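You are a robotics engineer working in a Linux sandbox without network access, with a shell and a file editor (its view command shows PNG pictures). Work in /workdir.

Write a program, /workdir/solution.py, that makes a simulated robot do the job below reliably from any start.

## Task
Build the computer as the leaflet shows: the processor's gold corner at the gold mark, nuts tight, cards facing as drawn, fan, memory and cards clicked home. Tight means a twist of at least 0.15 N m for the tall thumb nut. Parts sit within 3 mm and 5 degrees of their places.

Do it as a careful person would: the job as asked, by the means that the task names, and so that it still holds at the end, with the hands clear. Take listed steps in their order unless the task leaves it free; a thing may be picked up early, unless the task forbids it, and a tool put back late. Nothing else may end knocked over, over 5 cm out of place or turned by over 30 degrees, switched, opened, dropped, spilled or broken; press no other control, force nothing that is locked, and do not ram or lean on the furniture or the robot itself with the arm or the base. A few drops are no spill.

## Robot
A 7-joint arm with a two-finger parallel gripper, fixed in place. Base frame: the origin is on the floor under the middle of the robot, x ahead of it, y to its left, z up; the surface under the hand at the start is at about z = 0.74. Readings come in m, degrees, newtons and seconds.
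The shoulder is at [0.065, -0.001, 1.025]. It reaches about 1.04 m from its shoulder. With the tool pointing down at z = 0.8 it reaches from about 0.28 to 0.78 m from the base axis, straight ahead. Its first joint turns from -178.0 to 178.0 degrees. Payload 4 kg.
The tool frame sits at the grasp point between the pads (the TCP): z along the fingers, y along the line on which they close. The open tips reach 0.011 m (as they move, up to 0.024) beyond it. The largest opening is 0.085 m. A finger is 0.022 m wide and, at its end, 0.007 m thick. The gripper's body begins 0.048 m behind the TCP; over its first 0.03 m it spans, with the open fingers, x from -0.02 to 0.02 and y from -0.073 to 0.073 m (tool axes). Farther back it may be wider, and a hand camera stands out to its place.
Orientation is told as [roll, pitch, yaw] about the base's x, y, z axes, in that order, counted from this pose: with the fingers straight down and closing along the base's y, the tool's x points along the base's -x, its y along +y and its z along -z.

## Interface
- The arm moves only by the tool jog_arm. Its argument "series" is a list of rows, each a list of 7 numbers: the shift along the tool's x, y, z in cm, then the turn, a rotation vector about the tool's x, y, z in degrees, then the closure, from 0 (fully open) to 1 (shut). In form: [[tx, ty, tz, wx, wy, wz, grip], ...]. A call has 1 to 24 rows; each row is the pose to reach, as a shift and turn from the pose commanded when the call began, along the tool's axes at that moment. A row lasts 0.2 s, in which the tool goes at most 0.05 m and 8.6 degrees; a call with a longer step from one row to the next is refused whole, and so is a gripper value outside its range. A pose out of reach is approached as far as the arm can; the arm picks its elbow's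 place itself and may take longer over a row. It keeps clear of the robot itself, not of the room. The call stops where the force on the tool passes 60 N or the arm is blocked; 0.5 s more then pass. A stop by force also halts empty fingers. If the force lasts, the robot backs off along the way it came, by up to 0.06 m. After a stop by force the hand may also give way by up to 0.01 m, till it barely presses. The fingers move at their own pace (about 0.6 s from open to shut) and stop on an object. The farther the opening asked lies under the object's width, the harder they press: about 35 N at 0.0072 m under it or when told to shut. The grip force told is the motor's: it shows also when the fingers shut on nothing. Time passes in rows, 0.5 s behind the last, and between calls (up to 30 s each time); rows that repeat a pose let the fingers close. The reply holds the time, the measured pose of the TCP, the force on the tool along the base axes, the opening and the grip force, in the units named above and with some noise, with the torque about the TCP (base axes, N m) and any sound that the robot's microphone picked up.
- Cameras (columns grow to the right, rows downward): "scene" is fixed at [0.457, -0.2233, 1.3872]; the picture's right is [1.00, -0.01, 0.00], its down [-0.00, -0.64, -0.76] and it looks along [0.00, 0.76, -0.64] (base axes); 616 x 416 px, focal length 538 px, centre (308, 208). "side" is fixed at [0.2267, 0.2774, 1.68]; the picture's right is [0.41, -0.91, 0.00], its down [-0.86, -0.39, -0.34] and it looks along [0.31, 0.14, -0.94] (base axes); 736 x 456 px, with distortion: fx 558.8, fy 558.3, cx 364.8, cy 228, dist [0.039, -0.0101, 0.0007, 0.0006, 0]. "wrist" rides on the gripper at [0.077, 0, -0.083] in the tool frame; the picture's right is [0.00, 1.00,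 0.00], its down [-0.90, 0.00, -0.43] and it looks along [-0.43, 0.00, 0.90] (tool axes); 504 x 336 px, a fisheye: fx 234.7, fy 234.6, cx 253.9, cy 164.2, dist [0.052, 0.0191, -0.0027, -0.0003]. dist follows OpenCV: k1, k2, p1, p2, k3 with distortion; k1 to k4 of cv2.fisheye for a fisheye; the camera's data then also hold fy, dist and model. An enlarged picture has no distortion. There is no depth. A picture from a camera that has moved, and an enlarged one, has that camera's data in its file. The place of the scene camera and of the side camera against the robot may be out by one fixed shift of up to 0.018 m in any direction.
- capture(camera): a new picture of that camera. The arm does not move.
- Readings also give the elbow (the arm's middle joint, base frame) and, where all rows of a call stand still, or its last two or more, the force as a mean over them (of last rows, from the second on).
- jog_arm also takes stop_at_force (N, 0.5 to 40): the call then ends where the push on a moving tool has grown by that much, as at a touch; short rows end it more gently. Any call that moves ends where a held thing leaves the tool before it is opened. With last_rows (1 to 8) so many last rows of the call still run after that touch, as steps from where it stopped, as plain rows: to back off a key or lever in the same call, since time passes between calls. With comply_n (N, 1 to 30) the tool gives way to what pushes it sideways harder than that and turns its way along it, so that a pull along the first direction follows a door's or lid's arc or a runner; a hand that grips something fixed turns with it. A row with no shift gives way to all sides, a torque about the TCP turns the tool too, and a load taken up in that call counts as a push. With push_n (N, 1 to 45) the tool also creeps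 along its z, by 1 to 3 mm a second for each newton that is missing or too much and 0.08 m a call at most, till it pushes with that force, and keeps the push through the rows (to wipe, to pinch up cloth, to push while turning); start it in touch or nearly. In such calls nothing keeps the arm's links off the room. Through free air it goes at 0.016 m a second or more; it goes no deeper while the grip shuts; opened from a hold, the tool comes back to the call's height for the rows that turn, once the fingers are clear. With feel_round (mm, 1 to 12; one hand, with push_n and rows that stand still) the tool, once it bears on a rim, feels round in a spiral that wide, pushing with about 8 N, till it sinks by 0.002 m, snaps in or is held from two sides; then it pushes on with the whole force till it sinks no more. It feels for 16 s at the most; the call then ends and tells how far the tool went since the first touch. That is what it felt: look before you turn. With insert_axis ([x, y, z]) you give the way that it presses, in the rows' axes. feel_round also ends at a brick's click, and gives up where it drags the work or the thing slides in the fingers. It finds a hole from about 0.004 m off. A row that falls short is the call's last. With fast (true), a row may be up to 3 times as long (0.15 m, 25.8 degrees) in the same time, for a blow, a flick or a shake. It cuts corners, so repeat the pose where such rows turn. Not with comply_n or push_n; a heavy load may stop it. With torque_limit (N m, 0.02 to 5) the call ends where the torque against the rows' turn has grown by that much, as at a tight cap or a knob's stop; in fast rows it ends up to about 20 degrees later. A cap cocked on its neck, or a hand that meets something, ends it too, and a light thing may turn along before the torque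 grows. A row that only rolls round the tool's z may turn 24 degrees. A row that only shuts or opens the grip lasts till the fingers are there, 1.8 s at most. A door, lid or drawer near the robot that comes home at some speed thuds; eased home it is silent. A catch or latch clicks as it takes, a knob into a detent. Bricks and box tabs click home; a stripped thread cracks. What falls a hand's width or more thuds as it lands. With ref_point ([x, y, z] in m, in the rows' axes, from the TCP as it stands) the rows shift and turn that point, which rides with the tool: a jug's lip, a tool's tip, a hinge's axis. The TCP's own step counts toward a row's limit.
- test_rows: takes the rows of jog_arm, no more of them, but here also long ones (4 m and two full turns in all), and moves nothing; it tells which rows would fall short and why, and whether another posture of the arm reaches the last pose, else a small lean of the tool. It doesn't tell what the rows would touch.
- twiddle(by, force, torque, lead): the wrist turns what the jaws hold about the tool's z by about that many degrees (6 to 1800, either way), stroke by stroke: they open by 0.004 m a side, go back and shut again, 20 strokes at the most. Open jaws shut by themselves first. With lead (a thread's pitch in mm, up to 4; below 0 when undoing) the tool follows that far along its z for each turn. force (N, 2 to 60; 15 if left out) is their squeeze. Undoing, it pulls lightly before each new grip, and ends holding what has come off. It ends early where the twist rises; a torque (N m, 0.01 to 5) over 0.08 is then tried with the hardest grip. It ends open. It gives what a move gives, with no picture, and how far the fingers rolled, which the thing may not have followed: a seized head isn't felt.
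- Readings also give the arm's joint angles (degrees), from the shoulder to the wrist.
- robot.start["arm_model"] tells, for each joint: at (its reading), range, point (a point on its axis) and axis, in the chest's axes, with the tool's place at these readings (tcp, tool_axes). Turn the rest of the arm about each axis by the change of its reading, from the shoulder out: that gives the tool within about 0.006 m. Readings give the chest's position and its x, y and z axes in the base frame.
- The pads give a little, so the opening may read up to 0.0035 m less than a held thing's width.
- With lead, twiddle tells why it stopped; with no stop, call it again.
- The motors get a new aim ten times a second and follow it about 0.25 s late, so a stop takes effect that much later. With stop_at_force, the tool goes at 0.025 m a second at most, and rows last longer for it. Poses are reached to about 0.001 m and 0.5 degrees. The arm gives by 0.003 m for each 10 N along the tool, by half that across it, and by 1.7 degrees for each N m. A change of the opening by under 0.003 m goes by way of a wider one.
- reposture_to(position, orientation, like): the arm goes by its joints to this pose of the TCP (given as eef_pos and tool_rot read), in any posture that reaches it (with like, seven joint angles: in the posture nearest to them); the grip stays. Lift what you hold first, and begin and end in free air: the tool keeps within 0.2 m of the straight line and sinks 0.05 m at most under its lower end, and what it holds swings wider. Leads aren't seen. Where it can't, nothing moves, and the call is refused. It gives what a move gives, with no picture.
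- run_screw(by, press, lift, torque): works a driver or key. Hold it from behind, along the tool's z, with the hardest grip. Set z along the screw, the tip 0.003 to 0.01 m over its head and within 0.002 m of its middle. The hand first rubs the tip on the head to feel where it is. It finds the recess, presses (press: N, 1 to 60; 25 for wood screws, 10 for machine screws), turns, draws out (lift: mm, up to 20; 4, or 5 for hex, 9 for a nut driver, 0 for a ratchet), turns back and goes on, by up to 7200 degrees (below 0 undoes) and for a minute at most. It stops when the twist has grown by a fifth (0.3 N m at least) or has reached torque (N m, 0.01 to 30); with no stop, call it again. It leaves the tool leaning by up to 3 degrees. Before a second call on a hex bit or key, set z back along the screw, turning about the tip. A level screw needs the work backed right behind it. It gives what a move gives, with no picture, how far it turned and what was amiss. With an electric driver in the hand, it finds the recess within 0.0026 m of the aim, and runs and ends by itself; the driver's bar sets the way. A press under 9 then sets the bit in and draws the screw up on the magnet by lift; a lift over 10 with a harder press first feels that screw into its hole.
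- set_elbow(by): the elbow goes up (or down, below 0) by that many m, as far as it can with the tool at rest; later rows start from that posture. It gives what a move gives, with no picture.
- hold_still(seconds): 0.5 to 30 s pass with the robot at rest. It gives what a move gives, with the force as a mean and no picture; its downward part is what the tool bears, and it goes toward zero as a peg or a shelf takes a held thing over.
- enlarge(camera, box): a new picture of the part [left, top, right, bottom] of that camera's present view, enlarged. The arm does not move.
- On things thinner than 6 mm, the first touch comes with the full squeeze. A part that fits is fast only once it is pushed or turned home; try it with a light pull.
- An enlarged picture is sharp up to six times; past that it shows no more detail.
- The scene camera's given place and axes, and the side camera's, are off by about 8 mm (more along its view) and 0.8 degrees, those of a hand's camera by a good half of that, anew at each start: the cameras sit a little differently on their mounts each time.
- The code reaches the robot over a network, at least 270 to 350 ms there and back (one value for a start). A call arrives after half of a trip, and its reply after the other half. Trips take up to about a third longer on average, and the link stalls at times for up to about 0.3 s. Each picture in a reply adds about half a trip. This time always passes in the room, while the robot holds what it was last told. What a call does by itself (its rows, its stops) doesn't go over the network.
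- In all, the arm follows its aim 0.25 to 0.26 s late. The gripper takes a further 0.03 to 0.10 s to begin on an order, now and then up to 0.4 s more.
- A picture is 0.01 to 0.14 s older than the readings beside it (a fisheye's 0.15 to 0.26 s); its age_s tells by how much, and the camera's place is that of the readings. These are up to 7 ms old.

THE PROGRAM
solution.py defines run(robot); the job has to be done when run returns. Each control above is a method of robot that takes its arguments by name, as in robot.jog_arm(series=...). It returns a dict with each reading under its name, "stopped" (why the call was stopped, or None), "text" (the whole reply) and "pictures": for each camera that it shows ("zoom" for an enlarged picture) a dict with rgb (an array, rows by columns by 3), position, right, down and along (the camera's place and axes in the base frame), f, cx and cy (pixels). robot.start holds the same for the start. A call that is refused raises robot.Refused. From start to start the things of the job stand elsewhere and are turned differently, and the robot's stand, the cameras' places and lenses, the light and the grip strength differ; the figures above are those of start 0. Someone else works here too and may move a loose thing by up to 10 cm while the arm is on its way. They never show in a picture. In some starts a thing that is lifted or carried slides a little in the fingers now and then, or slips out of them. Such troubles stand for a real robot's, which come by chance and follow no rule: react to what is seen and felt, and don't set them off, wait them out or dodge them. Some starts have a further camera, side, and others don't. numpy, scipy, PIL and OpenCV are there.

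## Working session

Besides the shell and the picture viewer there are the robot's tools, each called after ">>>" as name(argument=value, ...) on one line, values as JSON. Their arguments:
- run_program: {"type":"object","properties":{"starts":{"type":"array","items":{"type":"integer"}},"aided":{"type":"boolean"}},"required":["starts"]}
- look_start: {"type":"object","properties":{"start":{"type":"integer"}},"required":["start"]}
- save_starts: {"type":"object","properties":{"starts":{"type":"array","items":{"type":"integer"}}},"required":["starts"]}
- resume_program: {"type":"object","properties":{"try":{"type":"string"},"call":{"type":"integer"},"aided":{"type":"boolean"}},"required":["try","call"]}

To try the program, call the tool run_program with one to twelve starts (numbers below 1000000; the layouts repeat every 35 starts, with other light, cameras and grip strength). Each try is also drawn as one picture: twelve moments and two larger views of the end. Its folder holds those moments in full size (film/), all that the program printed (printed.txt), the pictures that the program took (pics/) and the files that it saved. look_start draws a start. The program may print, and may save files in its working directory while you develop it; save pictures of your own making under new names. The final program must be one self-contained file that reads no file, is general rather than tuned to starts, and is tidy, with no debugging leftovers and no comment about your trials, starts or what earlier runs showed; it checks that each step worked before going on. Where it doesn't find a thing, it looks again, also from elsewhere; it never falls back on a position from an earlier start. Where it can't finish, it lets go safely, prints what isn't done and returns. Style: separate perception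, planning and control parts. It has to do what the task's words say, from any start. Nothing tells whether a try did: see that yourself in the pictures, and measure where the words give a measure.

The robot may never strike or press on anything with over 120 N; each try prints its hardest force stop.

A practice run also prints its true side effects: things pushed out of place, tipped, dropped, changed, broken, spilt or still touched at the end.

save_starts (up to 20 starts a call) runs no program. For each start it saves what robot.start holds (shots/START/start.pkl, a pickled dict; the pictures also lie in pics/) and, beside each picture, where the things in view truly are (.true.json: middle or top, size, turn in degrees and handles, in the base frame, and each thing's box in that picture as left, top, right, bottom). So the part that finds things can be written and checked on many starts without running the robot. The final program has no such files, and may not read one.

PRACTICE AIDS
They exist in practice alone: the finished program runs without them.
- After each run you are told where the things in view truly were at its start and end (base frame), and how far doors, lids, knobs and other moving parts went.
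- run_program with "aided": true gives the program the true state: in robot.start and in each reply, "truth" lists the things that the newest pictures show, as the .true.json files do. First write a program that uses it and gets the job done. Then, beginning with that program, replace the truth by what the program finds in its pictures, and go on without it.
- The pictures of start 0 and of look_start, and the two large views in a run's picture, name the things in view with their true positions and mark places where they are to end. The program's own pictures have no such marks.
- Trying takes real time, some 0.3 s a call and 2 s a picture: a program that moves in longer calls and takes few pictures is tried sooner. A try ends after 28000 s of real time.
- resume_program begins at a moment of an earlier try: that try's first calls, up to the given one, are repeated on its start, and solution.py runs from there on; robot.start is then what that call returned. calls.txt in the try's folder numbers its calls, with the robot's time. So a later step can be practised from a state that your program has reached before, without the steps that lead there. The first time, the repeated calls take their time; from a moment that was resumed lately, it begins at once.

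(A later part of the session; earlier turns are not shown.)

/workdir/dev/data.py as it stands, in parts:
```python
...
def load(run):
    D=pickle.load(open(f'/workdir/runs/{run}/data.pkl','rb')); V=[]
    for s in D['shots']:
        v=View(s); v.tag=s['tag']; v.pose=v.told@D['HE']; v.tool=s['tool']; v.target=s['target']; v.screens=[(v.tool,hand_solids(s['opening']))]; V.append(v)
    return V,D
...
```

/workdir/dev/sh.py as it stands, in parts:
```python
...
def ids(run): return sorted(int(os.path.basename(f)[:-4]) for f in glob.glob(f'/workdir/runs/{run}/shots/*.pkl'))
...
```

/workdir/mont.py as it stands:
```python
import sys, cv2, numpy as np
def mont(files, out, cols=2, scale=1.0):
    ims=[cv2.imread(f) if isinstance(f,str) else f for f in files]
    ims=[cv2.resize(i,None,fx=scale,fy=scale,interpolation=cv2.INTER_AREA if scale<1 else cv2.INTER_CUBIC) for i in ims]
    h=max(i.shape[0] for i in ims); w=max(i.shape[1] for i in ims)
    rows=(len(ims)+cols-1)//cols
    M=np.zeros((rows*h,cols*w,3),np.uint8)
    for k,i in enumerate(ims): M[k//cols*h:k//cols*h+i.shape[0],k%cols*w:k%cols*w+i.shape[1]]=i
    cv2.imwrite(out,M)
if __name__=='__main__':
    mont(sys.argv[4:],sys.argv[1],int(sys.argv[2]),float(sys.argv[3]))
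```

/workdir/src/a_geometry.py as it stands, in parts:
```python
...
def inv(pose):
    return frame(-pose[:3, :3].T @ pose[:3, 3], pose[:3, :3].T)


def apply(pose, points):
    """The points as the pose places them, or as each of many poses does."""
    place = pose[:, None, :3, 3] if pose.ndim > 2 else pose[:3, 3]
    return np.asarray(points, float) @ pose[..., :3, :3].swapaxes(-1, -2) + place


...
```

```bash
cd /workdir; cat src/e_plan.py src/e2_grips.py
```

```text
from b_kit import *
#>>

# ---------------------------------------------------------------- planning

def tool_pose(place, yaw, lean=(0., 0.)):
    """The tool pointing down, turned by yaw, then leaned by a level rotation vector."""
    return shift(*place) @ nudge([0, 0, 0, *lean, 0]) @ turn('z', yaw) @ FLIP


def yaw_and_lean(tool):
    back = -tool[:3, 2]
    lean = unit(np.cross(UP, back))[:2] * np.degrees(np.arccos(np.clip(back[2], -1, 1)))
    return yaw_of(nudge([0, 0, 0, *-lean, 0]) @ tool @ FLIP), lean


class Reach:
    """What the arm can reach with its elbow up, from the robot's own account of its joints."""

    def __init__(self, start):
        model = start['arm_model']
        joints = 1000 * (np.array(model['point']) + start['chest position'])
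        self.shoulder = np.r_[joints[0, :2], joints[1, 2]]
        self.upper, self.fore = norm(joints[3] - joints[1]), norm(joints[5] - joints[3])
        self.span = self.upper + self.fore - 14
        self.hand = norm(1000 * (np.array(model['tcp']) - model['point'][5]))

    def wrist(self, tool):
        return apply(tool, [0, 0, -self.hand]) - self.shoulder

    def azimuth(self, tool):
        return float(np.degrees(np.arctan2(*self.wrist(tool)[1::-1])))

    def roll(self, tool):
        """About what the last joint reads at this pose."""
        return float(wrap(180 - self.azimuth(tool) + yaw_and_lean(tool)[0]))

    def allows(self, tool):
        wrist = self.wrist(tool)
        span, out = norm(wrist), norm(wrist[:2])
        if not (290 < span < self.span and out > 200 and abs(self.roll(tool)) < 150):
            return False
        pitch = np.arctan2(wrist[2], out) - np.arccos((span ** 2 + self.fore ** 2 - self.upper ** 2)
                                                      / (2 * span * self.fore))
        forearm = np.r_[wrist[:2] / out * np.cos(pitch), np.sin(pitch)]
        return bool(forearm @ tool[:3, 2] > np.cos(np.radians(108)))

    def outward(self, place):
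        return np.r_[unit(place[:2] - self.shoulder[:2]), 0]

    def leaned(self, tool, pivot=None):
        """The pose, leaned about the pivot as little as brings the wrist within reach."""
        pivot = tool[:3, 3] if pivot is None else pivot
        axis = np.cross(self.outward(pivot), UP)
        for angle in range(50):
            pose = about(pivot, nudge([0, 0, 0, *(angle * axis)])) @ tool
            if norm(self.wrist(pose)) < self.span - 2:
                break
        return pose

    def drawn_in(self, tool):
        """The pose, shifted towards the robot as little as brings the wrist within reach."""
        while norm(self.wrist(tool)) > self.span - 4 and norm(self.wrist(tool)[:2]) > 200:
            tool = shift(*(-2 * self.outward(tool[:3, 3]))) @ tool
        return tool

    def facing(self, place, roll, lean=(0., 0.)):
        """The tool at this place, turned so that the last joint reads about roll."""
        return tool_pose(place, roll - 180 + self.azimuth(tool_pose(place, 0, lean)), lean)

    def tidy(self, tool):
        """A pose at the same place that is well within the last joint's range."""
        return self.facing(tool[:3, 3], np.clip(self.roll(tool), -130, 130), yaw_and_lean(tool)[1])

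    def line(self, start, goal, roll, step):
        """Poses from start to goal that turn the way the last joint allows, and its reading at the goal."""
        (yaw, lean), (goal_yaw, goal_lean) = yaw_and_lean(start), yaw_and_lean(goal)
        swing = wrap(self.azimuth(goal) - self.azimuth(start))
        spin = wrap(goal_yaw - yaw)
        spin += 360 * round((self.roll(goal) - (roll + spin - swing)) / 360)
        way = goal[:3, 3] - start[:3, 3]
        count = int(max(norm(way) / step, np.hypot(spin, 1.3 * norm(goal_lean - lean)) / 7.5)) + 1
        return [tool_pose(start[:3, 3] + share * way, yaw + share * spin, lean + share * (goal_lean - lean))
                for share in np.arange(1, count + 1) / count], roll + spin - swing


def lowest(tool, opening):
    """The height of the hand's lowest point."""
    return apply(tool, hand_shape(round(opening)).corners)[:, 2].min()


def viewpoint(reach, mount, target, distance, roll, clear_of, slant=0., aside=0.):
    """A pose from which the camera sees the target past the open fingers, with the hand above clear_of."""
    sight = apply(frame(axes=mount[:3, :3]), [0, -np.sin(np.radians(12)), np.cos(np.radians(12))])
    while True:
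        tool = reach.facing(target, roll) @ turn('y', slant) @ shift(*-(mount[:3, 3] + distance * sight + [0, aside, 0]))
        tool = reach.leaned(tool, target)
        if lowest(tool, WIDEST) >= clear_of:
            return tool
        distance += 10
from e_plan import *
from d2_parts import RANDOM
#>>

@dataclass(eq=False)
class Pinch:
    """Two opposite faces by which the fingers can take a part."""
    origin: np.ndarray  # the point between the pads, in the part's frame; y is the closing line
    width: float
    face: np.ndarray  # points of the faces, in that frame
    bite: float  # how far the tips go beyond the point
    spare: float  # how much wider the fingers come
    firm: bool  # whether the part can be fitted like this

    @property
    def opening(self):
        return min(self.width + self.spare, WIDEST)

    def stance(self, lean, side):
        """The tool's pose in the part's frame."""
        return (self.origin @ turn('y', lean) @ turn('z', side) @ FLIP
                @ shift(z=self.bite - tip_depth(self.width)))

    def grasp(self, stances):
        """The area of a face that the pad covers in each stance."""
        face = apply(np.linalg.inv(stances) @ self.origin, self.face)
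        return ((abs(face[..., 0]) < 9.3) & (abs(tip_depth(self.width) - 19 - face[..., 2]) < 17.3)).sum(-1) * .5


def pinches(point, width, across, along, bite, spare, turns=(0,), firm=True, tipped=0):
    face = lattice((across[0], 0, along[0]), (across[1], 0, along[1]), .5 ** .5)
    return [Pinch(shift(*point) @ turn('z', angle) @ turn('x', tipped), width, face, bite, spare, firm)
            for angle in turns]


def by_the_ends(kind, thickness):
    length, half = kind.shape.size[0], (kind.height - 5) / 2
    return pinches((0, 0, -half), length, (-thickness / 2, thickness / 2), (-half, half), 9, 9, (90,), False)


def by_top_and_contacts(kind):
    half = np.ptp(kind.contacts.corners[:, 0]) / 2
    return pinches(kind.foot + [0, 0, kind.height / 2], kind.height, (-half, half), (-.8, .8), 9, 10, firm=False, tipped=90)


PINCHES = {
    PROCESSOR: pinches((0, 0, -2.5), 37.5, (-18, 18), (-3.6, 2.5), 2.5, 14, (0, 90)),
    SINK: pinches((0, 0, 15), 54.9, (-12, 12), (-15, 9), 10, 17, (0, 90)),
    NUT: (pinches((0, 0, -5.9), 22.2, (-3, 3), (-5.9, 5.9), 7, 13, range(0, 180, 30))
          + pinches((0, 0, -35), 12.2, (-2, 2), (-7, 7), 5, 7, (0, 90), False)),
    FAN: pinches((0, 0, -5.5), 50.1, (-22, 22), (-8, 4), 5.5, 13, (0, 90)),
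    MEMORY: pinches((0, 0, -10), 6, (-33, 33), (-15, 9), 10, 7) + by_the_ends(MEMORY, 5),
    BLUE: pinches((0, 0, -13), 8.1, (-13, 13), (-24, 12), 13, 8) + by_the_ends(BLUE, 7),
    RED: pinches((-6, -5.35, -15), 12.5, (-38, 54), (-35, 11), 15, 8) + by_top_and_contacts(RED),
    PURPLE: (pinches((0, -2, -12), 5.7, (-8, 8), (-20, 9), 12, 7) + by_the_ends(PURPLE, 1.6)
             + pinches((0, -2.8, -24.7), 26, (-2, 2), (-7, 7), 6, 9, (90,), False)),
    YELLOW: (pinches((-12, -2, -12), 5.7, (-13, 45), (-9.7, 9.6), 11, 7) + by_the_ends(YELLOW, 1.6)
             + by_top_and_contacts(YELLOW) + pinches((0, -3.8, -33), 69, (-3, 3), (-6, 6), 6, 9, (90,), False))}
YIELDS = lattice((-12, 0, -14), (12, 0, 0), 1)  # ways to take less of the part, in the tool's frame
YIELDS = YIELDS[YIELDS[:, 0] % 2 == 0]


@dataclass(frozen=True)
class Fit:
    """How a part goes into a place. Heights count from where it ends."""
    hover: float  # it is eased in from here
    caught: float = -np.inf  # it is in if it comes to rest below this
    rim: float = np.inf  # or this much lower than nearby
    push: float = 0.  # or if this force clicks it home


IN_THE_OPEN, IN_HOLDER = Fit(10, np.inf), Fit(9, 1.6, 3)
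SEATINGS = {PROCESSOR: Fit(8, 1.5, 1.6), SINK: Fit(15, 3, 6), NUT: Fit(13, 6.2, 1.6), FAN: Fit(10, push=25),
            MEMORY: Fit(11, push=33), **dict.fromkeys((BLUE, RED, PURPLE, YELLOW), Fit(11, push=28))}


@dataclass(eq=False)
class Place:
    """Where a part may be put."""
    pose: np.ndarray
    fit: Fit
    cost: float = 0.
    is_seat: bool = False


@dataclass(eq=False)
class Transfer:
    """How a part is taken, and where it goes."""
    part: Part
    pinch: Pinch
    held: np.ndarray  # the part's pose in the tool's frame
    goal: Place

    @property
    def release(self):
        return self.pinch.opening if self.goal.fit is IN_THE_OPEN else min(self.pinch.width + 6, WIDEST)


class Bench:
    """Where the mat, the board, the parts and their stands are."""

    def __init__(self, board):
        self.mat, self.board, self.parts, self.stands = board, board, [], []

    @property
    def level(self):
        return self.mat[2, 3]

    @property
    def ceiling(self):
        """A height that is over everything."""
        return max([self.level + 90] + [apply(part.pose, part.shape.corners)[:, 2].max() + 12 for part in self.parts])

    def on_mat(self, point):
        return apply(inv(self.mat), point)[:2]

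    def floors(self):
        return [Thing(MAT, self.mat), Thing(BOARD, self.board)]

    def fixtures(self):
        return [Thing(SOCKETS, self.board), Thing(FITTINGS, self.board), Thing(LEAFLET, self.mat @ BEHIND_MAT),
                *(Thing(stand.kind.stand, stand.pose) for stand in self.stands)]

    def relief(self, but=None):
        return Relief(self.mat, self.floors() + self.fixtures() + [part for part in self.parts if part is not but])

    def on_stand(self, part):
        foot = apply(part.pose, part.kind.foot)[2] - self.level
        return part.kind.stand is not None and tilt_of(part.pose) < 1 and abs(foot - part.kind.perch) < .5

    def add(self, part):
        """Notes where the part is, and with it its stand."""
        self.parts.append(part)
        if self.on_stand(part):
            self.stands = [stand for stand in self.stands if stand.kind is not part.kind
                           or norm(stand.middle - part.middle) > 12] + [replace(part)]

    def occupant(self, kind, seat):
        """The part of this kind that was put into this seat of the board, if there is one."""
        return next((part for part in self.parts if part.seated and part.kind is kind
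                     and norm((part.pose - self.board @ seat)[:3, 3]) < 5), None)

    def shift_board(self, board):
        for part in self.parts:
            if part.seated:
                part.pose = board @ inv(self.board) @ part.pose
        self.board = board


class Planner:
    """Finds how the hand can bring a part into its seat, if need be by way of other places."""

    def __init__(self, reach, bench, part, variety=0.):
        self.reach, self.bench, self.part, self.variety = reach, bench, part, variety
        self.relief = bench.relief(but=part)

    def seats(self, seat):
        kind = self.part.kind
        places = [Place(seat @ turn('z', angle), SEATINGS[kind], is_seat=True)
                  for angle in range(0, 360, int(kind.symmetry or 30))]
        for place in places:
            off = gap(place.pose, self.part.pose)
            place.cost = norm(off[3:]) / (1 if norm(off[:2]) < 5 else 20)
        return places

    def in_holders(self, end, turned, length):
        """Places where the card, turned like this, stands with an end of this length in a free holder."""
        places = [Place(stand.pose @ shift(*stand.kind.foot) @ turn('z', yaw) @ turned @ shift(*-np.array(end)),
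                        IN_HOLDER, 15 * (np.ptp(stand.kind.contacts.corners[:, 0]) < length + 3))
                  for stand in self.bench.stands for yaw in (0, 180)
                  if stand.kind.contacts and np.ptp(stand.kind.contacts.corners[:, 0]) >= length]
        skin = self.part.shape.skin
        over = skin[apply(turned, skin - end)[:, 2] > 6]
        return [place for place in places if self.relief.room(place.pose[None], over, 2)[0] > 0]

    def on_spots(self, spots, tipped, step):
        """Places where the part, tipped like this, rests on the mat, a step of yaw apart."""
        shape = self.part.shape
        poses = turn('z', np.arange(0, 360, step)) @ tipped @ shift(*-shape.middle)
        return [Place(shift(*spot) @ raised(pose, -apply(pose, shape.corners)[:, 2].min()), IN_THE_OPEN)
                for spot in spots for pose in poses]

    def stages(self, seat, spots):
        """The places for the part in groups, each group a move farther from the seat."""
        kind = self.part.kind
        if not kind.contacts:
            on_side = turn('y', 80 if kind is NUT else 90)
            return [self.seats(seat), self.on_spots(spots, np.eye(4), 30), self.on_spots(spots, on_side, 45)]
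        half, height = kind.shape.size[0] / 2, kind.height - 5
        on_end = [place for side in (-1, 1) if kind in (RED, YELLOW)
                  for place in self.in_holders((side * half, 0, -height / 2), turn('y', 90 * side), height)]
        return [self.seats(seat), self.in_holders(kind.foot, np.eye(4), np.ptp(kind.contacts.corners[:, 0])),
                on_end, [place for tilt in (90, -90) for place in self.on_spots(spots, turn('x', tilt), 45)]]

    def first_move(self, stages, part=None):
        """The transfer to the earliest stage that can be reached and from where the way leads on, or None."""
        part = part or self.part
        for k, places in enumerate(stages):
            for transfer in islice(self.transfers(part, places), 16):
                if k == 0 or self.first_move(stages[:k], replace(part, pose=transfer.goal.pose)):
                    return transfer
        return None

    def can_work_at(self, tool, slack=0.):
        """Whether the arm gets to the pose and can rise from it; slack is a lean that would do no harm."""
        return all(self.reach.allows(shift(*(-5.4 * slack * self.reach.outward(tool[:3, 3]))) @ raised(tool, height))
                   for height in (0, 35))

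    @staticmethod
    def strain(tools):
        """How awkward each pose of the tool is; infinite if it leans too far or the fingers close uphill."""
        lean, uphill = np.degrees(np.arccos(np.clip(-tools[..., 2, 2], -1, 1))), abs(tools[..., 2, 1])
        return np.where((lean > 76) | (uphill > .5), np.inf, lean / 2 + lean ** 2 / 70 + 60 * uphill)

    @staticmethod
    def room(relief, tool, opening, margin):
        """The room under the hand for each of the YIELDS."""
        cloud = hand_shape(round(opening)).skin
        points = apply(inv(relief.mat) @ tool, cloud)
        return relief.room(tool @ frame(YIELDS), cloud[points[:, 2] - relief.at(points, 22) < 13], margin)

    def crowding(self, tool, opening):
        """For each of the YIELDS, what it costs that the hand comes near other things; infinite if it meets them."""
        near = [self.room(self.relief, tool, opening, margin) < .3 for margin in (1, 3, 5)]
        return np.where(near[0], np.inf, 9. * near[1] + 5. * near[2])

    def transfers(self, part, places):
        """The easiest way to each of the places that the part can be brought to, the easiest first."""
        if not places:
            return
        seating = places[0].is_seat
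        leans = range(-180, 180, 5) if not seating else (0,) if part.kind is NUT else range(-35, 36, 5)
        grips = [(pinch, pinch.stance(lean, side)) for pinch in PINCHES[part.kind] if pinch.firm or not seating
                 for lean in leans for side in (0, 180)]
        stances = np.array([stance for _, stance in grips])
        costs = (self.strain(part.pose @ stances) + self.variety * RANDOM.random(len(grips))
                 + np.array([self.strain(place.pose @ stances) + place.cost for place in places]))
        with_part = Relief(self.bench.mat, [part], self.relief.heights)

        @cache
        def taking(i):
            pinch, stance = grips[i]
            tool = part.pose @ stance
            if not self.can_work_at(tool):
                return np.inf
            area, whole = pinch.grasp(stance @ frame(YIELDS)), pinch.grasp(pinch.stance(0, 0)[None])[0]
            cost = np.where(area < 4, np.inf, 100 * (1 - np.sqrt(np.minimum(area / whole, 1))))
            cost += 1.5 * abs(YIELDS[:, 0]) - .5 * YIELDS[:, 2] + .03 * abs(self.reach.roll(tool))
            cost[self.room(with_part, tool, pinch.opening, 1) < .3] = np.inf
            return cost + np.maximum(self.crowding(tool, pinch.opening), self.crowding(tool, pinch.width))

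        def settled(bound):
            """The ways found so far that no grip costing at least the bound could better."""
            return [best.pop(k)[1] for k in sorted(best, key=lambda k: best[k][0]) if best[k][0] <= bound]

        best, least = {}, np.full(len(places), np.inf)
        for k, i in zip(*np.unravel_index(np.argsort(costs, axis=None)[:np.isfinite(costs).sum()], costs.shape)):
            yield from settled(costs[k, i])
            (pinch, stance), tool = grips[i], places[k].pose @ grips[i][1]
            if costs[k, i] + np.min(taking(i)) >= least[k] or not self.can_work_at(tool, slack=2):
                continue
            transfer = Transfer(part, pinch, None, places[k])
            cost = costs[k, i] + taking(i) + .03 * abs(self.reach.roll(tool))
            cost += self.crowding(raised(tool, 2.5 if seating else -1.5), transfer.release)
            if cost.min() < least[k]:
                least[k] = cost.min()
                best[k] = least[k], replace(transfer, held=inv(stance @ shift(*YIELDS[cost.argmin()])))
        yield from settled(np.inf)
```

```bash
cd /workdir; cat src/f_arm.py dev/hooks.py dev/sub.py exp/goon.py exp/smoke.py; ls dev exp runs | head -120
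```

```text
from e_plan import *
#>>

# ----------------------------------------------------------------- control

class Arm:
    """Moves the tool along poses given in the base frame."""

    def __init__(self, robot):
        self.robot, self.reach, self.sounds = robot, Reach(robot.start), ''
        self._read(robot.start)
        self.aim, self.doubt = self.pose, 1.
        self.closure = float(np.clip(1 - self.opening / WIDEST, 0, 1))

    def _read(self, reply):
        self.reply, self.joints = reply, np.array(reply['joint angles'])
        axes = Rotation.from_euler('xyz', reply['tool_rot'], degrees=True).as_matrix()
        self.pose = frame(1000 * np.array(reply['eef_pos']), axes) @ FLIP
        self.opening = 1000 * reply['opening']
        self.force = np.array(reply.get('mean force', reply['force']))
        self.sounds += str(reply.get('heard') or '')

    def _call(self, name, **arguments):
        try:
            self._read(getattr(self.robot, name)(**arguments))
        except self.robot.Refused as refusal:
            raise Setback(f'the robot refused a move ({refusal})') from refusal
        return self.reply['stopped']

    def command(self, name, **arguments):
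        """Runs one of the robot's own routines; returns why it stopped, if it did."""
        stopped = self._call(name, **arguments)
        self.aim, self.doubt = self.pose, 1.
        return stopped

    def jog(self, poses, opening=None, at_rest=True, **options):
        """One call with a row for each pose; returns why it stopped, if it did.

        Rows count from the commanded pose, which the robot doesn't tell. The aim is an
        estimate of it, drawn towards the measured pose whenever the arm rests freely.
        """
        if opening is not None:
            self.closure = float(np.clip(1 - opening / WIDEST, 0, 1))
        steps = [gap(self.aim, pose) for pose in poses]
        stopped = self._call('jog_arm', series=[[*(step[:3] / 10).tolist(), *step[3:].tolist(), self.closure]
                                                for step in steps], **options)
        off = gap(poses[-1], self.pose)
        self.doubt += .02 + ((norm(steps[-1][:3]) + 3 * norm(steps[-1][3:])) / 100) ** 2
        free = at_rest and norm(self.force) < 4
        if stopped or 'push_n' in options or free and abs(off).max() > 3:
            self.aim, self.doubt = self.pose, 1.
        elif free:
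            self.doubt /= self.doubt + 1
            self.aim = poses[-1] @ nudge(self.doubt * off)
        else:
            self.aim = poses[-1]
        if stopped and 'left the tool' in stopped:
            raise Setback('the part slipped out of the fingers')
        return stopped

    def follow(self, goals, opening=None, step=40., **options):
        """Goes through the goals on straight lines; returns why it stopped, if it did."""
        poses, at, roll = [], self.aim, self.joints[6]
        for goal in goals:
            line, roll = self.reach.line(at, goal, roll, step)
            poses, at = poses + line, goal
        poses += [at] * (2 if step > 10 else 1 if step > 2 else 0)
        while poses:
            count = min(24, len(poses))
            while norm(gap(self.aim, poses[count - 1])[3:]) > 165:
                count -= 1
            stopped = self.jog(poses[:count], opening, count == len(poses), **options)
            if stopped:
                return stopped
            poses = poses[count:]
        return None

    def move(self, *goals, opening=None, step=40., **options):
        """Like follow, where the way should be free."""
        stopped = self.follow(goals, opening, step, **options)
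        if stopped:
            raise Setback(f'the arm stopped on its way ({stopped.split(";")[0]})')

    def grip(self, opening):
        self.jog([self.aim], opening)

    def press(self, force):
        """Presses straight down, giving way sideways, and then takes the pressure off again."""
        self.jog([self.aim] * 18, push_n=force, comply_n=2, insert_axis=(-self.aim[2, :3]).tolist())
        note('pressed', self.force)  #dev
        self.ease()

    def ease(self):
        """Gives way till the tool bears next to nothing."""
        for _ in range(10):
            if norm(self.force) < 2.5:
                break
            self.jog([shift(*(.4 * self.force)) @ self.aim] * 3, at_rest=False)
            note('  ease', self.force)  #dev
        self.aim, self.doubt = self.pose, 1.

    def straighten(self):
        """Brings the elbow up over the line from the shoulder to the hand."""
        if self.joints[1] < 0 or abs(self.joints[2]) > 40:
            goal = self.reach.tidy(self.pose)
            self.command('reposture_to', position=(goal[:3, 3] / 1000).tolist(),
                         orientation=Rotation.from_matrix((goal @ FLIP)[:3, :3]).as_euler('xyz', degrees=True).tolist(),
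                         like=[self.reach.azimuth(goal), 25., 0., 80., 0., 75., self.reach.roll(goal)])

# ---- development hooks
import pickle as _pk, time as _tm, os as _os, random as _rnd
WATCH = {}
_LOG = open('log.txt', 'w', buffering=1)
np.set_printoptions(precision=1, suppress=True, linewidth=250)
def _fmt(x):
    if isinstance(x, (float, np.floating)): return f'{x:.2f}'
    if isinstance(x, str): return x.replace('\n', '; ')[:300]
    return str(x)
def note(*a):
    print(f"[{WATCH.get('n', 0)} {WATCH.get('t', 0):.0f}s]", *map(_fmt, a), file=_LOG)
def check(part):
    T = [t for t in WATCH.get('truth') or () if part.kind.name in t['name']]
    if T:
        t = min(T, key=lambda t: norm(1000 * np.array(t['centre']) - part.middle))
        note('  true off', part.middle - 1000 * np.array(t['centre']), 'tilt', tilt_of(part.pose), t['tilt'])
def practice(hand): pass
def choose(steps): return steps
def watch(robot):
    _os.makedirs('shots', exist_ok=True)
    class W:
        start, Refused = robot.start, robot.Refused
        def __getattr__(s, k):
            def call(**kw):
                r = getattr(robot, k)(**kw); WATCH['n'] = WATCH.get('n', 0) + 1; WATCH['t'] = r.get('time_s', WATCH.get('t', 0))
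                if r.get('heard'): note('  heard', r['heard'])
                if r.get('stopped') and 'as much as was asked' not in r['stopped'] and k != 'twiddle': note('  stopped', k, r['stopped'])
                if k == 'enlarge' and 'scout' in WATCH:
                    h, sc = WATCH.get('hand'), WATCH['scout']; L = h and h.load; b = sc.bench; WATCH['truth'] = r.get('truth')
                    _pk.dump(dict(pic=r['pictures']['zoom'], HE=sc.eye.correction, mount=sc.eye.mount, opening=WATCH['arm'].opening, board=b.board, mat=b.mat, truth=r.get('truth'),
                                  load=L and (L.part.kind.name, L.held, L.pinch.width), parts=[(p.kind.name, p.pose, p.seated, p.merit) for p in b.parts],
                                  stands=[(p.kind.name, p.pose) for p in b.stands]), open(f"shots/{WATCH['n']}.pkl", 'wb'))
                    if L and r.get('truth'):
                        T = WATCH['arm'].pose; m = apply(T @ L.held, L.part.kind.shape.middle)
                        t = min(r['truth'], key=lambda t: norm(1000 * np.array(t['centre']) - m))
                        note('  in hand', t['name'][:6], T[:3, :3].T @ (1000 * np.array(t['centre']) - m), 'tilt', t['tilt'], tilt_of(T @ L.held))
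                return r
            return call
    WATCH['save'] = lambda: print('time', WATCH['t'], 'calls', WATCH['n'], 'cpu', round(_tm.process_time()))
    return W()
START = int(_os.getcwd().split('start')[-1].split('_')[0]) if 'start' in _os.getcwd() else -1
LIMIT = 3300
_note0 = note
def note(*a):
    _note0(*a)
    if WATCH.get('t', 0) > LIMIT and a and a[0] in ('SETBACK', 'tap', 'seek'): raise RuntimeError('time limit')
def sub(f,a,b):
    s=open('/workdir/src/'+f).read(); assert s.count(a)==1,(f,s.count(a),a); open('/workdir/src/'+f,'w').write(s.replace(a,b))
def between(f,a,b,new):
    s=open('/workdir/src/'+f).read(); i=s.index(a); j=s.index(b,i+1); open('/workdir/src/'+f,'w').write(s[:i]+new+s[j:])

WATCH['go on'] = True

WATCH['go on'] = True
def choose(steps):
    return [steps[i] for i in {4: (0, 1, 2, 6), 1: (7, 8, 9, 10, 11), 2: (11, 12, 13, 14), 3: (1, 2, 3)}[START]]
_find = Scout.find
def find(self, kind):
    if START == 3 and kind is NUT:
        for p in self.bench.parts:
            if p.kind is NUT and tilt_of(p.pose) > 30: p.handled = True
    return _find(self, kind)
Scout.find = find
dev:
__pycache__
arm.py
ba.py
cal0.npy
data.py
dims.py
drops.py
ex.py
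fits.pkl
geo.py
he0.npy
hooks.py
hsv.pkl
inhand.pkl
lay.py
m0.py
parts.py
poses.npy
sh.py
show.py
sink0.npy
src_019
src_023
src_025
src_026
sub.py
t1.py
t10.py
t11.py
t12.py
t13.py
t14.py
t15.py
t16.py
t17.py
t18.py
t19.py
t2.py
t20.py
t21.py
t22.py
t23.py
t3.py
t30.py
t31.py
t32.py
t33.py
t34.py
t35.py
t36.py
t37.py
t38.py
t39.py
t4.py
t40.py
t41.py
t42.py
t43.py
t5.py
t6.py
t7.py
t8.py
t9.py

exp:
goon.py
old
smoke.py

runs:
003_start0
004_start0
005_start0
006_start0
007_start0
008_start0
009_start0
010_start0
011_start0
012_start0
013_start0
014_start0
015_start0
016_start0
017_start10
017_start11
017_start26
017_start3
018_start36
018_start40
018_start42
018_start51
018_start58
018_start59
018_start64
018_start68
019_start1
019_start12
019_start18
019_start4
020_start0
020_start11
020_start26
020_start27
020_start3
020_start33
021_start1
021_start2
021_start27
021_start3
021_start4
021_start5
022_start0
022_start1
022_start2
022_start35
022_start36
022_start37
022_start40
```

```bash
cd /workdir; cp -r src dev/src_028; ls runs | grep 028; cat dev/sh.py dev/t35.py dev/t37.py; for s in 143 156 163; do echo == $s; grep -n "== memory" -A28 runs/028_start$s/log.txt | grep -v "ease\|true off\|board\|in hand" | head -24 | cut -c1-170; done
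```

```text
028_start140
028_start143
028_start145
028_start147
028_start151
028_start156
028_start163
028_start164
028_start166
028_start167
028_start169
028_start173
import sys,time,pickle,glob,re,os; sys.path[:0]=['/workdir','/workdir/src','/workdir/dev']
os.environ['OMP_NUM_THREADS']=os.environ['OPENBLAS_NUM_THREADS']='1'
from g_job import *
import lay
cv2.setNumThreads(1)
from mont import mont
np.set_printoptions(precision=1,suppress=True,linewidth=200)
KINDS={k.name:k for k in (PROCESSOR,SINK,NUT,FAN,MEMORY,BLUE,RED,PURPLE,YELLOW)}
def shot(run,n):
    S=pickle.load(open(f'/workdir/runs/{run}/shots/{n}.pkl','rb')); v=View(S['pic']); v.pose=v.told@S['HE']; v.tool=v.told@inv(S['mount']); v.S=S; v.n=n
    return v.screened([Thing(Shape(hand_shape(round(S['opening'])).solids[:-1]), v.tool)], .7)
def ids(run): return sorted(int(os.path.basename(f)[:-4]) for f in glob.glob(f'/workdir/runs/{run}/shots/*.pkl'))
def draw(v,shape=None,T=None,sc=1.,col=(0,255,255),im=None):
    if im is None: im=cv2.resize(v.rgb[...,::-1],None,fx=sc,fy=sc,interpolation=cv2.INTER_AREA if sc<1 else cv2.INTER_CUBIC)
    if shape is not None:
      for u in v.edges(shape,T)[1]:
        u=(u+.5)*sc-.5; cv2.circle(im,(int(u[0]*16),int(u[1]*16)),6,col,-1,cv2.LINE_AA,4)
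    return im
import d1_board,d2_parts,e2_grips,g_job,f_arm
def _note(*a): print(*a)
for _m in (d1_board,d2_parts,e2_grips,g_job,f_arm): _m.note=_note
from sh import *
def bench_of(S):
    b=Bench(S['mat']); b.board=S['board']; b.parts=[Part(KINDS[k],P,m,s) for k,P,s,m in S['parts']]; b.stands=[Part(KINDS[k],P) for k,P in S['stands']]; return b
def scout_of(b):
    s=Scout.__new__(Scout); s.bench=b; return s
def last3(run,n): return [shot(run,i) for i in [i for i in ids(run) if i<=n][-3:]]
def show(views,shape,pose,sc=.8):
    out=[]
    for v in views:
        im=draw(v,shape,pose,sc); out.append(im)
    return out
if __name__=='__main__':
    ims=[]
    vs=last3('026_start1',52); b=bench_of(vs[0].S); st=min((s for s in b.stands if s.kind is MEMORY),key=lambda s:norm(b.on_mat(s.middle)))
    vs=scout_of(b).screened(vs); ims+=show(vs,MEMORY.shape,st.pose)
    for v in vs: print(evidence([v],MEMORY.shape,st.pose[None],1.5))
    ims+=[cv2.resize(cv2.cvtColor((255*v.painted(MEMORY.shape.solids[0].paint)).astype('u1'),cv2.COLOR_GRAY2BGR),None,fx=.8,fy=.8) for v in vs]
    vs=last3('026_start3',88); b=bench_of(vs[0].S); p=[p for p in b.parts if p.kind is PROCESSOR][0]; b.parts.remove(p)
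    vs=scout_of(b).screened(vs); ims+=show(vs,PROCESSOR.shape,p.pose)
    mont(ims,'/workdir/v/a.png',3,1)
from t35 import *
import resource
def rss(): return resource.getrusage(resource.RUSAGE_SELF).ru_maxrss//1024
print('base',rss())
run=sys.argv[1]; I=[n for n in ids(run) if n>16][:15]; vs=[shot(run,n) for n in I]; b=bench_of(vs[0].S); sc=scout_of(b)
for v in vs: v.S=v.rgb=None
sc.tile_views=lambda t:vs; t0=time.time()
sc.survey([k for k,_ in leaflet_steps(np.eye(4))]); print('rss',rss(),time.time()-t0)
== 143
171:[618 2351s] == memory module
172-[624 2363s] measure memory module 0.76 [-0.3 -0.1  0.4] 0.29 1.85
174-[624 2363s] plan 0 lean 0.00 0.00 to [-65.5  32.9] 0.00 area 337.50
175-[627 2372s] hover [-0.1  0.3 -0. ] 0.76 0.83
176-[629 2378s] grip [-0.6  0.3  0.8 -0.2 -0.1 -0.1] [-0.3  0.2 -0.2  0.2  0.2 -0.1] 5.90 22.70 [ 0.1 -0.1  0.3]
179-[636 2394s] tap [0 0] [ 0.5 -0.1  4.7  0.2 -0.   0. ] [ 1.1 -0.2 -0.1]
180-[637 2399s] pressed [-1.6 -2.6 26.9]
188-[648 2421s] tap [2.5 0. ] [ 2.5 -0.2 -4.6  0.1 -0.1  0. ] [0.2 0.  0.9]
189-[649 2426s] pressed [-1.7 -2.3 28.8]
196-[659 2448s] tap [-2.5  0. ] [-1.7 -0.2 -2.2 -0.1  0.3 -0.1] [0.8 1.  0.3]
197-[660 2452s] pressed [-0.8 -2.  28.3]
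--
337:[880 2970s] == memory module
338-[886 2982s] measure memory module 0.76 [-0.6 -0.7 -0. ] 0.60 1.48
340-[886 2982s] plan 0 lean 0.00 0.00 to [-89.3  32.1] 0.00 area 337.50
341-[889 2992s] hover [-0.2  0.4  0. ] 0.92 0.81
342-[891 2997s] grip [-0.6 -0.4  0.5 -0.2  0.1  0.1] [-0.5 -0.4  0.3 -0.2  0.1  0.1] 6.00 23.10 [ 0.   0.3 -0.3]
345-[898 3013s] tap [0 0] [ 0.6 -0.4  8.6  0.4  0.2 -0.3] [1.3 0.2 1.5]
346-[899 3018s] pressed [-1.3 -2.5 26.3]
355-[916 3047s] confirm memory module [ 0.1 -0.6  1.8] 1.20 0.78
356:[916 3047s] == memory module
357-[922 3060s] measure memory module 0.75 [-0.6 -0.4  0.2] 0.77 1.74
359-[922 3060s] plan 0 lean 0.00 0.00 to [66.4 31.2] 0.00 area 337.50
360-[925 3069s] hover [-0.  -0.3  0. ] 0.97 0.87
== 156
232:[639 2254s] == memory module
233-[645 2267s] measure memory module 0.73 [-0.2 -0.2  0.1] 0.44 1.62
235-[645 2267s] plan 0 lean 0.00 0.00 to [-66.   35.9] 0.00 area 337.50
236-[648 2276s] hover [ 0.1 -0.3  0. ] 0.91 0.83
237-[650 2282s] grip [ 0.   0.5  0.1 -0.1  0.1  0. ] [ 0.2 -0.  -0.7 -0.   0.2  0. ] 6.10 21.70 [-0.4  0.6 -0. ]
240-[657 2299s] tap [0 0] [-0.1 -0.6  4.7  0.1 -0.  -0.2] [ 0.9 -0.2  0.7]
241-[658 2304s] pressed [-1.4 -2.5 26.8]
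249-[674 2333s] confirm memory module [-0.1 -0.2  1.1] 2.33 0.78
250:[674 2333s] == memory module
251-[680 2347s] measure memory module 0.74 [-0.2  0.   0.1] 0.41 1.62
253-[680 2347s] plan 0 lean 0.00 0.00 to [-89.8  36.3] 0.00 area 337.50
254-[683 2356s] hover [0.1 0.2 0. ] 0.94 0.84
255-[685 2362s] grip [ 1.3  0.1 -0.3 -0.2 -0.   0. ] [ 1.   0.2 -0.9  0.2 -0.1  0. ] 5.90 21.60 [0.7 0.2 0.8]
258-[692 2379s] tap [0 0] [ 0.9  0.2  4.8  0.   0.  -0.1] [-1.1  1.3 -0.4]
259-[693 2384s] pressed [-2.2 -2.  26.5]
268-[710 2414s] confirm memory module [-0.   0.   1.3] 1.16 0.82
269:[710 2414s] == memory module
270-[716 2428s] measure memory module 0.75 [-0.3  0.   0.2] 0.87 1.75
272-[716 2428s] plan 0 lean 0.00 0.00 to [66.  33.7] 0.00 area 337.50
273-[719 2437s] hover [-0.3  0.3  0. ] 0.94 0.85
274-[721 2443s] grip [ 0.6 -0.6  0.3  0.4  0.1 -0.3] [ 0.5 -0.7  0.3  0.4  0.1 -0.3] 5.90 21.70 [ 0.1 -0.1  0.3]
277-[728 2456s] tap [0 0] [-0.  -0.   7.   0.1 -0.   0.2] [-0.6  0.5  0.6]
278-[729 2461s] pressed [-3.  -1.1 26.4]
285-[739 2483s] tap [2.5 0. ] [ 1.9  0.2 -4.2  0.1  0.2 -0.2] [-0.2  0.5  0.9]
== 163
117:[280 1329s] == memory module
118-[286 1342s] measure memory module 0.77 [-0.2  0.   0.3] 0.81 1.78
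120-[286 1342s] plan 0 lean 0.00 0.00 to [-65.5  32.6] 0.00 area 337.50
121-[289 1350s] hover [-0.3  0.1  0. ] 0.97 0.87
122-[291 1356s] grip [ 0.3 -0.3 -0.2  0.   0.   0. ] [ 0.4 -0.1 -1.  -0.   0.1  0. ] 5.70 22.10 [0.1 0.  0.4]
125-[298 1374s] tap [0 0] [ 0.6 -0.3  4.7  0.   0.1 -0.3] [1.3 0.5 0.6]
126-[299 1378s]   heard snap
127-[299 1378s] pressed [-2.4 -2.4 26.4]
136-[315 1406s] confirm memory module [ 0.1 -0.1 -0.1] 0.69 0.73
137:[315 1406s] == memory module
138-[321 1419s] measure memory module 0.76 [-0.3 -0.3  0.1] 0.05 1.62
140-[321 1419s] plan 0 lean 5.00 5.00 to [-89.4  32.2] 0.00 area 332.50
141-[324 1427s] hover [-0.4  0.2  0. ] 0.92 0.86
142-[326 1433s] grip [-0.4 -0.6  0.1  0.   0.3 -0.1] [-0.5 -0.2 -0.1  0.   0.3 -0.1] 6.00 22.90 [ 0.6 -0.3  0.1]
145-[333 1450s] tap [0 0] [ 1.1 -0.2  4.5  0.  -0.2  0. ] [0.2 1.5 0.4]
146-[334 1454s] pressed [-2.5 -1.6 26.5]
156-[352 1486s] confirm memory module [-0.   0.   1.4] 2.23 0.81
157:[352 1486s] == memory module
158-[358 1499s] measure memory module 0.75 [-0.3 -0.3 -0.1] 0.31 1.41
160-[358 1499s] plan 0 lean 5.00 5.00 to [66.6 31.8] 0.00 area 332.50
161-[361 1507s] hover [-0.3 -0.1  0. ] 0.93 0.88
162-[363 1513s] grip [-0.2  0.1  0.8  0.1 -0.  -0.1] [ 0.   0.2  0.5  0.1  0.1 -0.1] 5.90 22.90 [-0.4  0.2  0.2]
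163-[367 1520s]   stopped jog_arm stopped in row 1: the held thing left the tool; the commanded pose is now the measured one
164-[367 1520s] SETBACK the part slipped out of the fingers
```

```bash
cd /workdir; for s in 156 163; do echo == $s; awk '/== memory/{f=1} /== red/{f=0} f' runs/028_start$s/log.txt | grep -v "ease\|true off\|board\|hover\|measure\|plan\|grip" | cut -c1-130; done | head -150
```

```text
== 156
[639 2254s] == memory module
[655 2293s]   in hand memory [ 1.  -0.  -0.4] tilt 0 0.14
[657 2299s] tap [0 0] [-0.1 -0.6  4.7  0.1 -0.  -0.2] [ 0.9 -0.2  0.7]
[658 2304s] pressed [-1.4 -2.5 26.8]
[674 2333s] confirm memory module [-0.1 -0.2  1.1] 2.33 0.78
[674 2333s] == memory module
[690 2373s]   in hand memory [ 0.1  0.2 -0.1] tilt 0 0.14
[692 2379s] tap [0 0] [ 0.9  0.2  4.8  0.   0.  -0.1] [-1.1  1.3 -0.4]
[693 2384s] pressed [-2.2 -2.  26.5]
[710 2414s] confirm memory module [-0.   0.   1.3] 1.16 0.82
[710 2414s] == memory module
[726 2451s]   in hand memory [ 0.1  0.5 -0.1] tilt 0 0.10
[728 2456s] tap [0 0] [-0.  -0.   7.   0.1 -0.   0.2] [-0.6  0.5  0.6]
[729 2461s] pressed [-3.  -1.1 26.4]
[739 2483s] tap [2.5 0. ] [ 1.9  0.2 -4.2  0.1  0.2 -0.2] [-0.2  0.5  0.9]
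[740 2488s] pressed [-2.4 -2.  28.9]
[752 2513s] tap [-2.5  0. ] [-1.7  0.3 -1.8  0.1 -0.  -0.1] [0.7 0.2 0.3]
[753 2518s] pressed [-1.6 -0.7 28.4]
[763 2539s] tap [0 2] [-0.2  2.1 -1.7  0.2 -0.  -0.1] [ 0.1 -0.8  1. ]
[764 2544s] pressed [-1.1 -1.9 28.2]
[774 2567s] tap [ 0 -2] [-1.  -2.3 -3.1 -0.2  0.1 -0. ] [-0.2 -0.8  0.2]
[775 2571s] pressed [-1.8 -1.9 28.8]
[784 2593s] tap [5 0] [ 4.9  0.4 -4.9 -0.  -0.  -0.1] [-0.4  0.4 -1. ]
[785 2597s] pressed [-1.8 -1.9 28.8]
[794 2619s] tap [-5  0] [-5.1  0.5 -5.3 -0.  -0.  -0.1] [-0.4  0.4 -0.5]
[795 2624s] pressed [-1.8 -1.6 29. ]
[802 2637s] SETBACK the memory module does not go into its place
[809 2656s] tap [0 0] [-0.1 -0.9 -4.   0.1 -0.   0.2] [-0.5 -0.3 -0.6]
[828 2701s]   in hand memory [ 0.6 -0.6 -0.6] tilt 0 0.00
[830 2708s] tap [0 0] [-0.1 -0.1  4.6 -0.1  0.1  0.3] [-0.1  1.7 -0.7]
[831 2713s] pressed [-2.9 -1.3 27.3]
[848 2744s] confirm memory module [ 0.1 -0.   3.6] 1.20 0.80
[848 2744s] SETBACK the memory module does not show in its place
[867 2786s] tap [0 0] [-0.1 -0.2  3.5  0.6 -1.2  0.3] [-0.9  0.   0.9]
[868 2790s]   heard snap
[868 2790s] pressed [-2.1 -1.7 27.4]
[883 2818s] confirm memory module [ 0.4  0.1 -0.5] 0.49 0.73
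[883 2818s] == memory module
[899 2854s]   in hand memory [ 0.4  0.4 -0.7] tilt 0 0.00
[901 2862s] tap [0 0] [ 0.6 -0.4  4.6  0.   0.1 -0.3] [-0.3  1.   0.3]
[902 2866s]   heard snap
[902 2866s] pressed [-2.1 -1.1 26.9]
[916 2892s] confirm memory module [-0.5 -0.1  0.2] 0.61 0.73
== 163
[280 1329s] == memory module
[296 1366s]   in hand memory [ 0.4 -0.1  0. ] tilt 0 0.10
[298 1374s] tap [0 0] [ 0.6 -0.3  4.7  0.   0.1 -0.3] [1.3 0.5 0.6]
[299 1378s]   heard snap
[299 1378s] pressed [-2.4 -2.4 26.4]
[315 1406s] confirm memory module [ 0.1 -0.1 -0.1] 0.69 0.73
[315 1406s] == memory module
[331 1444s]   in hand memory [ 0.4  0.1 -0.2] tilt 0 0.20
[333 1450s] tap [0 0] [ 1.1 -0.2  4.5  0.  -0.2  0. ] [0.2 1.5 0.4]
[334 1454s] pressed [-2.5 -1.6 26.5]
[352 1486s] confirm memory module [-0.   0.   1.4] 2.23 0.81
[352 1486s] == memory module
[367 1520s] SETBACK the part slipped out of the fingers
[374 1536s] seek memory module [57.9 43.8] 0.53 106.99
[386 1565s] spots [array([-222.8, -133.1]), array([-177.9, -118.4]), array([-222.8,  -89. ])]
[397 1603s] tap [0 0] [0.6 6.9 0.2 0.  0.1 0.1] [ 0.6  0.7 -0.2]
[409 1630s] SETBACK the memory module has moved
[433 1696s] tap [0 0] [-0.2  0.6 -0.7 -0.2 -0.1  0.2] [-0.7  0.6  0.7]
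[452 1737s]   in hand memory [-0.4  0.3  0.9] tilt 0 0.22
[454 1743s] tap [0 0] [-1.1  0.3  5.  -0.   0.3  0.3] [ 1.  -1.1  0.2]
[455 1748s] pressed [-2.1 -1.8 26.1]
[465 1769s] tap [2.5 0. ] [ 2.6  0.1 -2.7  0.2  0.  -0. ] [-0.2  0.   2.1]
[466 1774s] pressed [-1.2 -0.1 27.9]
[476 1795s] tap [-2.5  0. ] [-2.4 -0.7 -6.   0.   0.1 -0.1] [-0.3  0.6 -0.1]
[477 1799s] pressed [-2.6 -1.1 28.2]
[487 1821s] tap [0 2] [-0.6  0.5 -4.1 -0.4  0.   0. ] [-0.9  1.3 -0.1]
[488 1825s] pressed [-2.4  0.5 27.9]
[499 1848s] tap [ 0 -2] [ 0.  -0.7 -4.4  0.1 -0.2 -0.1] [ 0.3 -0.6  2.2]
[500 1852s] pressed [-0.9 -1.3 28.4]
[511 1876s] tap [5 0] [ 5.4  0.1 -3.4 -0.1  0.1  0.1] [ 0.2 -1.   1.4]
[512 1881s] pressed [-1.3 -0.2 28.1]
[521 1902s] tap [-5  0] [-5.3 -0.9 -5.   0.   0.1 -0. ] [-0.1 -0.1  0. ]
[522 1906s] pressed [-2.2 -0.1 28.2]
[528 1918s] SETBACK the memory module does not go into its place
[535 1936s] tap [0 0] [ 0.2 -0.2 -5.  -0.1  0.  -0.3] [-0.2  0.8 -0.2]
[554 1981s]   in hand memory [-0.6  0.2 -1.5] tilt 3 0.28
[556 1988s] tap [0 0] [-0.9  0.4  2.6  0.1 -0.2 -0.4] [0.2 0.6 0.4]
[557 1992s]   heard snap
[557 1992s] pressed [-2.4 -1.3 26.9]
[572 2019s] confirm memory module [-0.5  0.1  1.3] 1.39 0.79
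[572 2019s] == memory module
[588 2054s]   in hand memory [ 0.3 -0.2  0.6] tilt 0 0.10
[590 2060s] tap [0 0] [ 0.2  0.5  4.9 -0.2  0.3 -0.4] [ 1.3 -0.2  0.8]
[591 2065s]   heard snap
[591 2065s] pressed [-2.4 -1.6 26.1]
[607 2092s] confirm memory module [-0.2 -0.   0.8] 1.38 0.73
```

```bash
cd /workdir; for s in 140 143 145 147 151 156 163 164 166 167 169 173; do echo -n "$s: grip "; grep " grip " runs/028_start$s/log.txt | awk -F'] ' '{print $4}' | awk '{print $2}' | sort -n | tail -1 | tr '\n' ' '; awk '/== memory/{f=1} /== red/{f=0} f' runs/028_start$s/log.txt | grep "confirm\|snap" | sed 's/.*confirm memory module//; s/.*heard//' | awk '{printf "%s", ($1=="snap")? "S" : "c "}' ; echo; done; ls runs/028_start163
```

```text
140: grip 31.40 Sc Sc Sc Sc 
143: grip 24.20 Sc c 
145: grip 39.00 Sc Sc Sc Sc 
147: grip 43.20 Sc Sc Sc Sc 
151: grip 43.60 Sc Sc Sc Sc 
156: grip 23.30 c c c Sc Sc 
163: grip 24.40 Sc c Sc Sc 
164: grip 38.00 Sc Sc Sc Sc 
166: grip 36.40 Sc Sc Sc Sc 
167: grip 35.30 Sc Sc Sc Sc 
169: grip 43.60 Sc Sc Sc Sc 
173: grip 32.30 Sc 
calls.txt
film
film.png
log.txt
pics
printed.txt
shots
solution.py
```

```bash
cd /workdir/dev; cat > t44.py <<'E'
from sh import *
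for s in (140,156,163,145,143):
    run=f'028_start{s}'; I=ids(run)
    for n in I[::-1]:
        S=pickle.load(open(f'/workdir/runs/{run}/shots/{n}.pkl','rb')); T=[t for t in S['truth'] or () if 'memory' in t['name']]
        if len(T)>=4:
            print(s,n,[(np.round(apply(inv(S['board']),1000*np.array(t['centre'])),1).tolist(),t['tilt']) for t in T]); break
print(T[0])
E
python t44.py; sed -n 655,662p ../runs/028_start156/calls.txt | cut -c1-400
```

```text
140 583 [([-66.7, 31.9, 35.1], 0), ([-90.1, 32.6, 35.1], 0), ([65.5, 32.7, 35.1], 1), ([89.6, 32.7, 35.1], 0)]
156 1055 [([-66.1, 32.3, 36.4], 2), ([-90.1, 31.9, 36.4], 2), ([65.5, 33.0, 35.4], 0), ([89.5, 33.3, 35.4], 0)]
163 738 [([-66.0, 31.7, 34.7], 0), ([-90.1, 31.6, 35.7], 3), ([65.5, 32.1, 35.7], 1), ([90.3, 31.5, 34.7], 1)]
145 663 [([-66.3, 32.2, 35.1], 1), ([-90.3, 32.1, 35.1], 1), ([66.0, 31.8, 35.1], 0), ([90.7, 32.5, 35.1], 1)]
143 1033 [([-66.2, 31.9, 36.2], 0), ([-90.2, 31.6, 36.2], 1), ([66.8, 32.5, 48.2], 0), ([255.1, 65.8, 16.2], 0)]
{'name': 'memory module', 'centre': [0.396, 0.464, 0.787], 'size': [0.006, 0.068, 0.031], 'yaw': -46.0, 'tilt': 0, 'foot_top_z': [0.771, 0.803]}
655 2293.1 s enlarge
656 2295.4 s jog_arm
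657 2299.2 s jog_arm
658 2303.7 s jog_arm
659 2305.2 s jog_arm
660 2306.6 s jog_arm
661 2308.1 s jog_arm
662 2309.5 s jog_arm
```

```bash
cd /workdir; for s in 163 156 143; do echo == $s; grep "twiddle\|SETBACK\|== thumb\|== fan" runs/028_start$s/log.txt | cut -c1-190 | awk '/== fan/{exit} {print}' | head -34; done; echo; grep "twiddle" runs/028_start140/log.txt | cut -c1-250 | head -6
```

```text
== 163
[103 270s] == thumb nut
[125 378s] twiddle [ 0.4 -0.5  0.3] 179.49 910.00 None
[128 450s] twiddle [ 0.4 -0.7 -0.8] 179.46 920.00 None
[131 493s] twiddle [-0.3 -0.2  1. ] 179.90 352.00 the twist at the wrist rose to the torque asked for
[140 509s] == thumb nut
[159 609s] twiddle [-0.   0.2  1.9] 179.00 840.00 None
[162 682s] twiddle [-0.2 -0.9 -1.3] 179.68 910.00 None
[165 740s] twiddle [-0.3 -0.4 -0.2] 179.90 480.00 the twist at the wrist rose to the torque asked for
[174 756s] == thumb nut
[193 859s] twiddle [ 0.7 -0.3  0.3] 179.42 920.00 None
[196 931s] twiddle [ 0.2 -0.4 -1. ] 179.36 920.00 None
[199 982s] twiddle [ 0.2 -0.6  0.6] 179.64 341.00 the twist at the wrist rose to the torque asked for
[208 999s] == thumb nut
[230 1108s] twiddle [ 0.3 -0.5  0.3] 179.90 900.00 None
[233 1179s] twiddle [-0.3 -0.7 -1.9] 179.19 910.00 None
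[236 1237s] twiddle [ 0.6 -0.5 -0.6] 179.50 370.00 the twist at the wrist rose to the torque asked for
== 156
[61 158s] SETBACK the part slipped out of the fingers
[138 334s] SETBACK the processor does not go into its place
[223 522s] SETBACK the processor does not go into its place
[323 752s] == thumb nut
[342 854s] twiddle [0.3 0.5 1. ] 179.22 970.00 None
[345 927s] twiddle [ 0.3  0.2 -2. ] 179.19 930.00 None
[348 973s] twiddle [0.1 0.  1. ] 179.68 340.00 it turns too hard, or the strokes slip, at about 0.23 N m
[359 1001s] == thumb nut
[390 1128s] twiddle [-1.1  2.   3.3] 179.58 930.00 None
[393 1201s] twiddle [-0.6  1.3 -1.4] 179.50 920.00 None
[396 1244s] twiddle [-0.8  1.8 -0.3] 179.78 309.00 the twist at the wrist rose to the torque asked for
[405 1261s] == thumb nut
[419 1294s] SETBACK the part slipped out of the fingers
[451 1373s] SETBACK the fingers did not close on the thumb nut
[470 1413s] SETBACK there is no way to take the thumb nut
[483 1452s] SETBACK there is no way to take the thumb nut
[553 1697s] twiddle [ 0.8 -0.1 -2. ] 179.29 950.00 None
[556 1771s] twiddle [-0.  -0.1 -1.1] 179.11 930.00 None
[559 1844s] twiddle [0.3 0.2 0.4] 179.60 560.00 None
[562 1922s] twiddle [-0.  -0.7  0. ] 179.60 461.00 the twist at the wrist rose to the torque asked for
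[571 1940s] == thumb nut
[590 2043s] twiddle [ 0.  -0.8  1.3] 179.50 920.00 None
[593 2116s] twiddle [ 0.4 -0.1 -2.6] 179.18 920.00 None
[596 2160s] twiddle [ 0.1 -0.1 -1.3] 179.70 340.00 the twist at the wrist rose to the torque asked for
== 143
[101 244s] == thumb nut
[120 345s] twiddle [-0.1  0.5  0.4] 179.72 950.00 None
[123 418s] twiddle [ 0.5  0.5 -1.4] 179.33 920.00 None
[126 482s] twiddle [0.  0.7 0. ] 179.78 380.00 the twist at the wrist rose to the torque asked for
[135 500s] == thumb nut
[154 601s] twiddle [0.1 0.2 1.1] 179.29 900.00 None
[157 674s] twiddle [ 0.2  0.5 -0.3] 178.80 920.00 None
[160 719s] twiddle [ 0.6  0.6 -0.2] 179.55 357.00 the twist at the wrist rose to the torque asked for
[169 736s] == thumb nut
[188 840s] twiddle [-0.1  0.2  1.7] 179.29 920.00 None
[191 913s] twiddle [ 0.4  0.3 -0.2] 179.37 920.00 None
[194 975s] twiddle [0.1 0.1 0.3] 179.33 458.00 None
[197 1039s] twiddle [1.4 0.9 0.3] 179.58 660.00 None
[200 1110s] twiddle [-0.2  0.  -0.7] 179.64 570.00 None
[203 1184s] twiddle [0.5 0.5 0.6] 179.70 750.00 None
[205 1187s] SETBACK the nut does not come tight
[219 1291s] twiddle [ 0.2 -0.2 -3.2] 179.46 565.00 the twist at the wrist rose to the torque asked for
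[228 1306s] == thumb nut
[360 1604s] SETBACK the fingers did not close on the thumb nut
[569 2145s] twiddle [0.2 0.5 1.3] 179.64 900.00 None
[572 2217s] twiddle [ 0.6  0.7 -1.4] 179.46 910.00 None
[575 2260s] twiddle [ 0.5  0.4 -0.6] 179.59 340.00 it turns too hard, or the strokes slip, at about 0.23 N m

[125 360s] twiddle [0.1 0.6 0.8] 179.29 910.00 None
[128 432s] twiddle [-0.2 -0.1 -2.6] 179.78 910.00 None
[131 473s] twiddle [ 0.3  0.3 -0.7] 179.64 337.00 the twist at the wrist rose to the torque asked for
[159 591s] twiddle [1.  0.5 1.2] 179.39 890.00 None
[162 663s] twiddle [ 0.4  0.5 -0.1] 179.39 900.00 None
[165 720s] twiddle [0.7 0.9 0.6] 179.49 383.00 the twist at the wrist rose to the torque asked for
```

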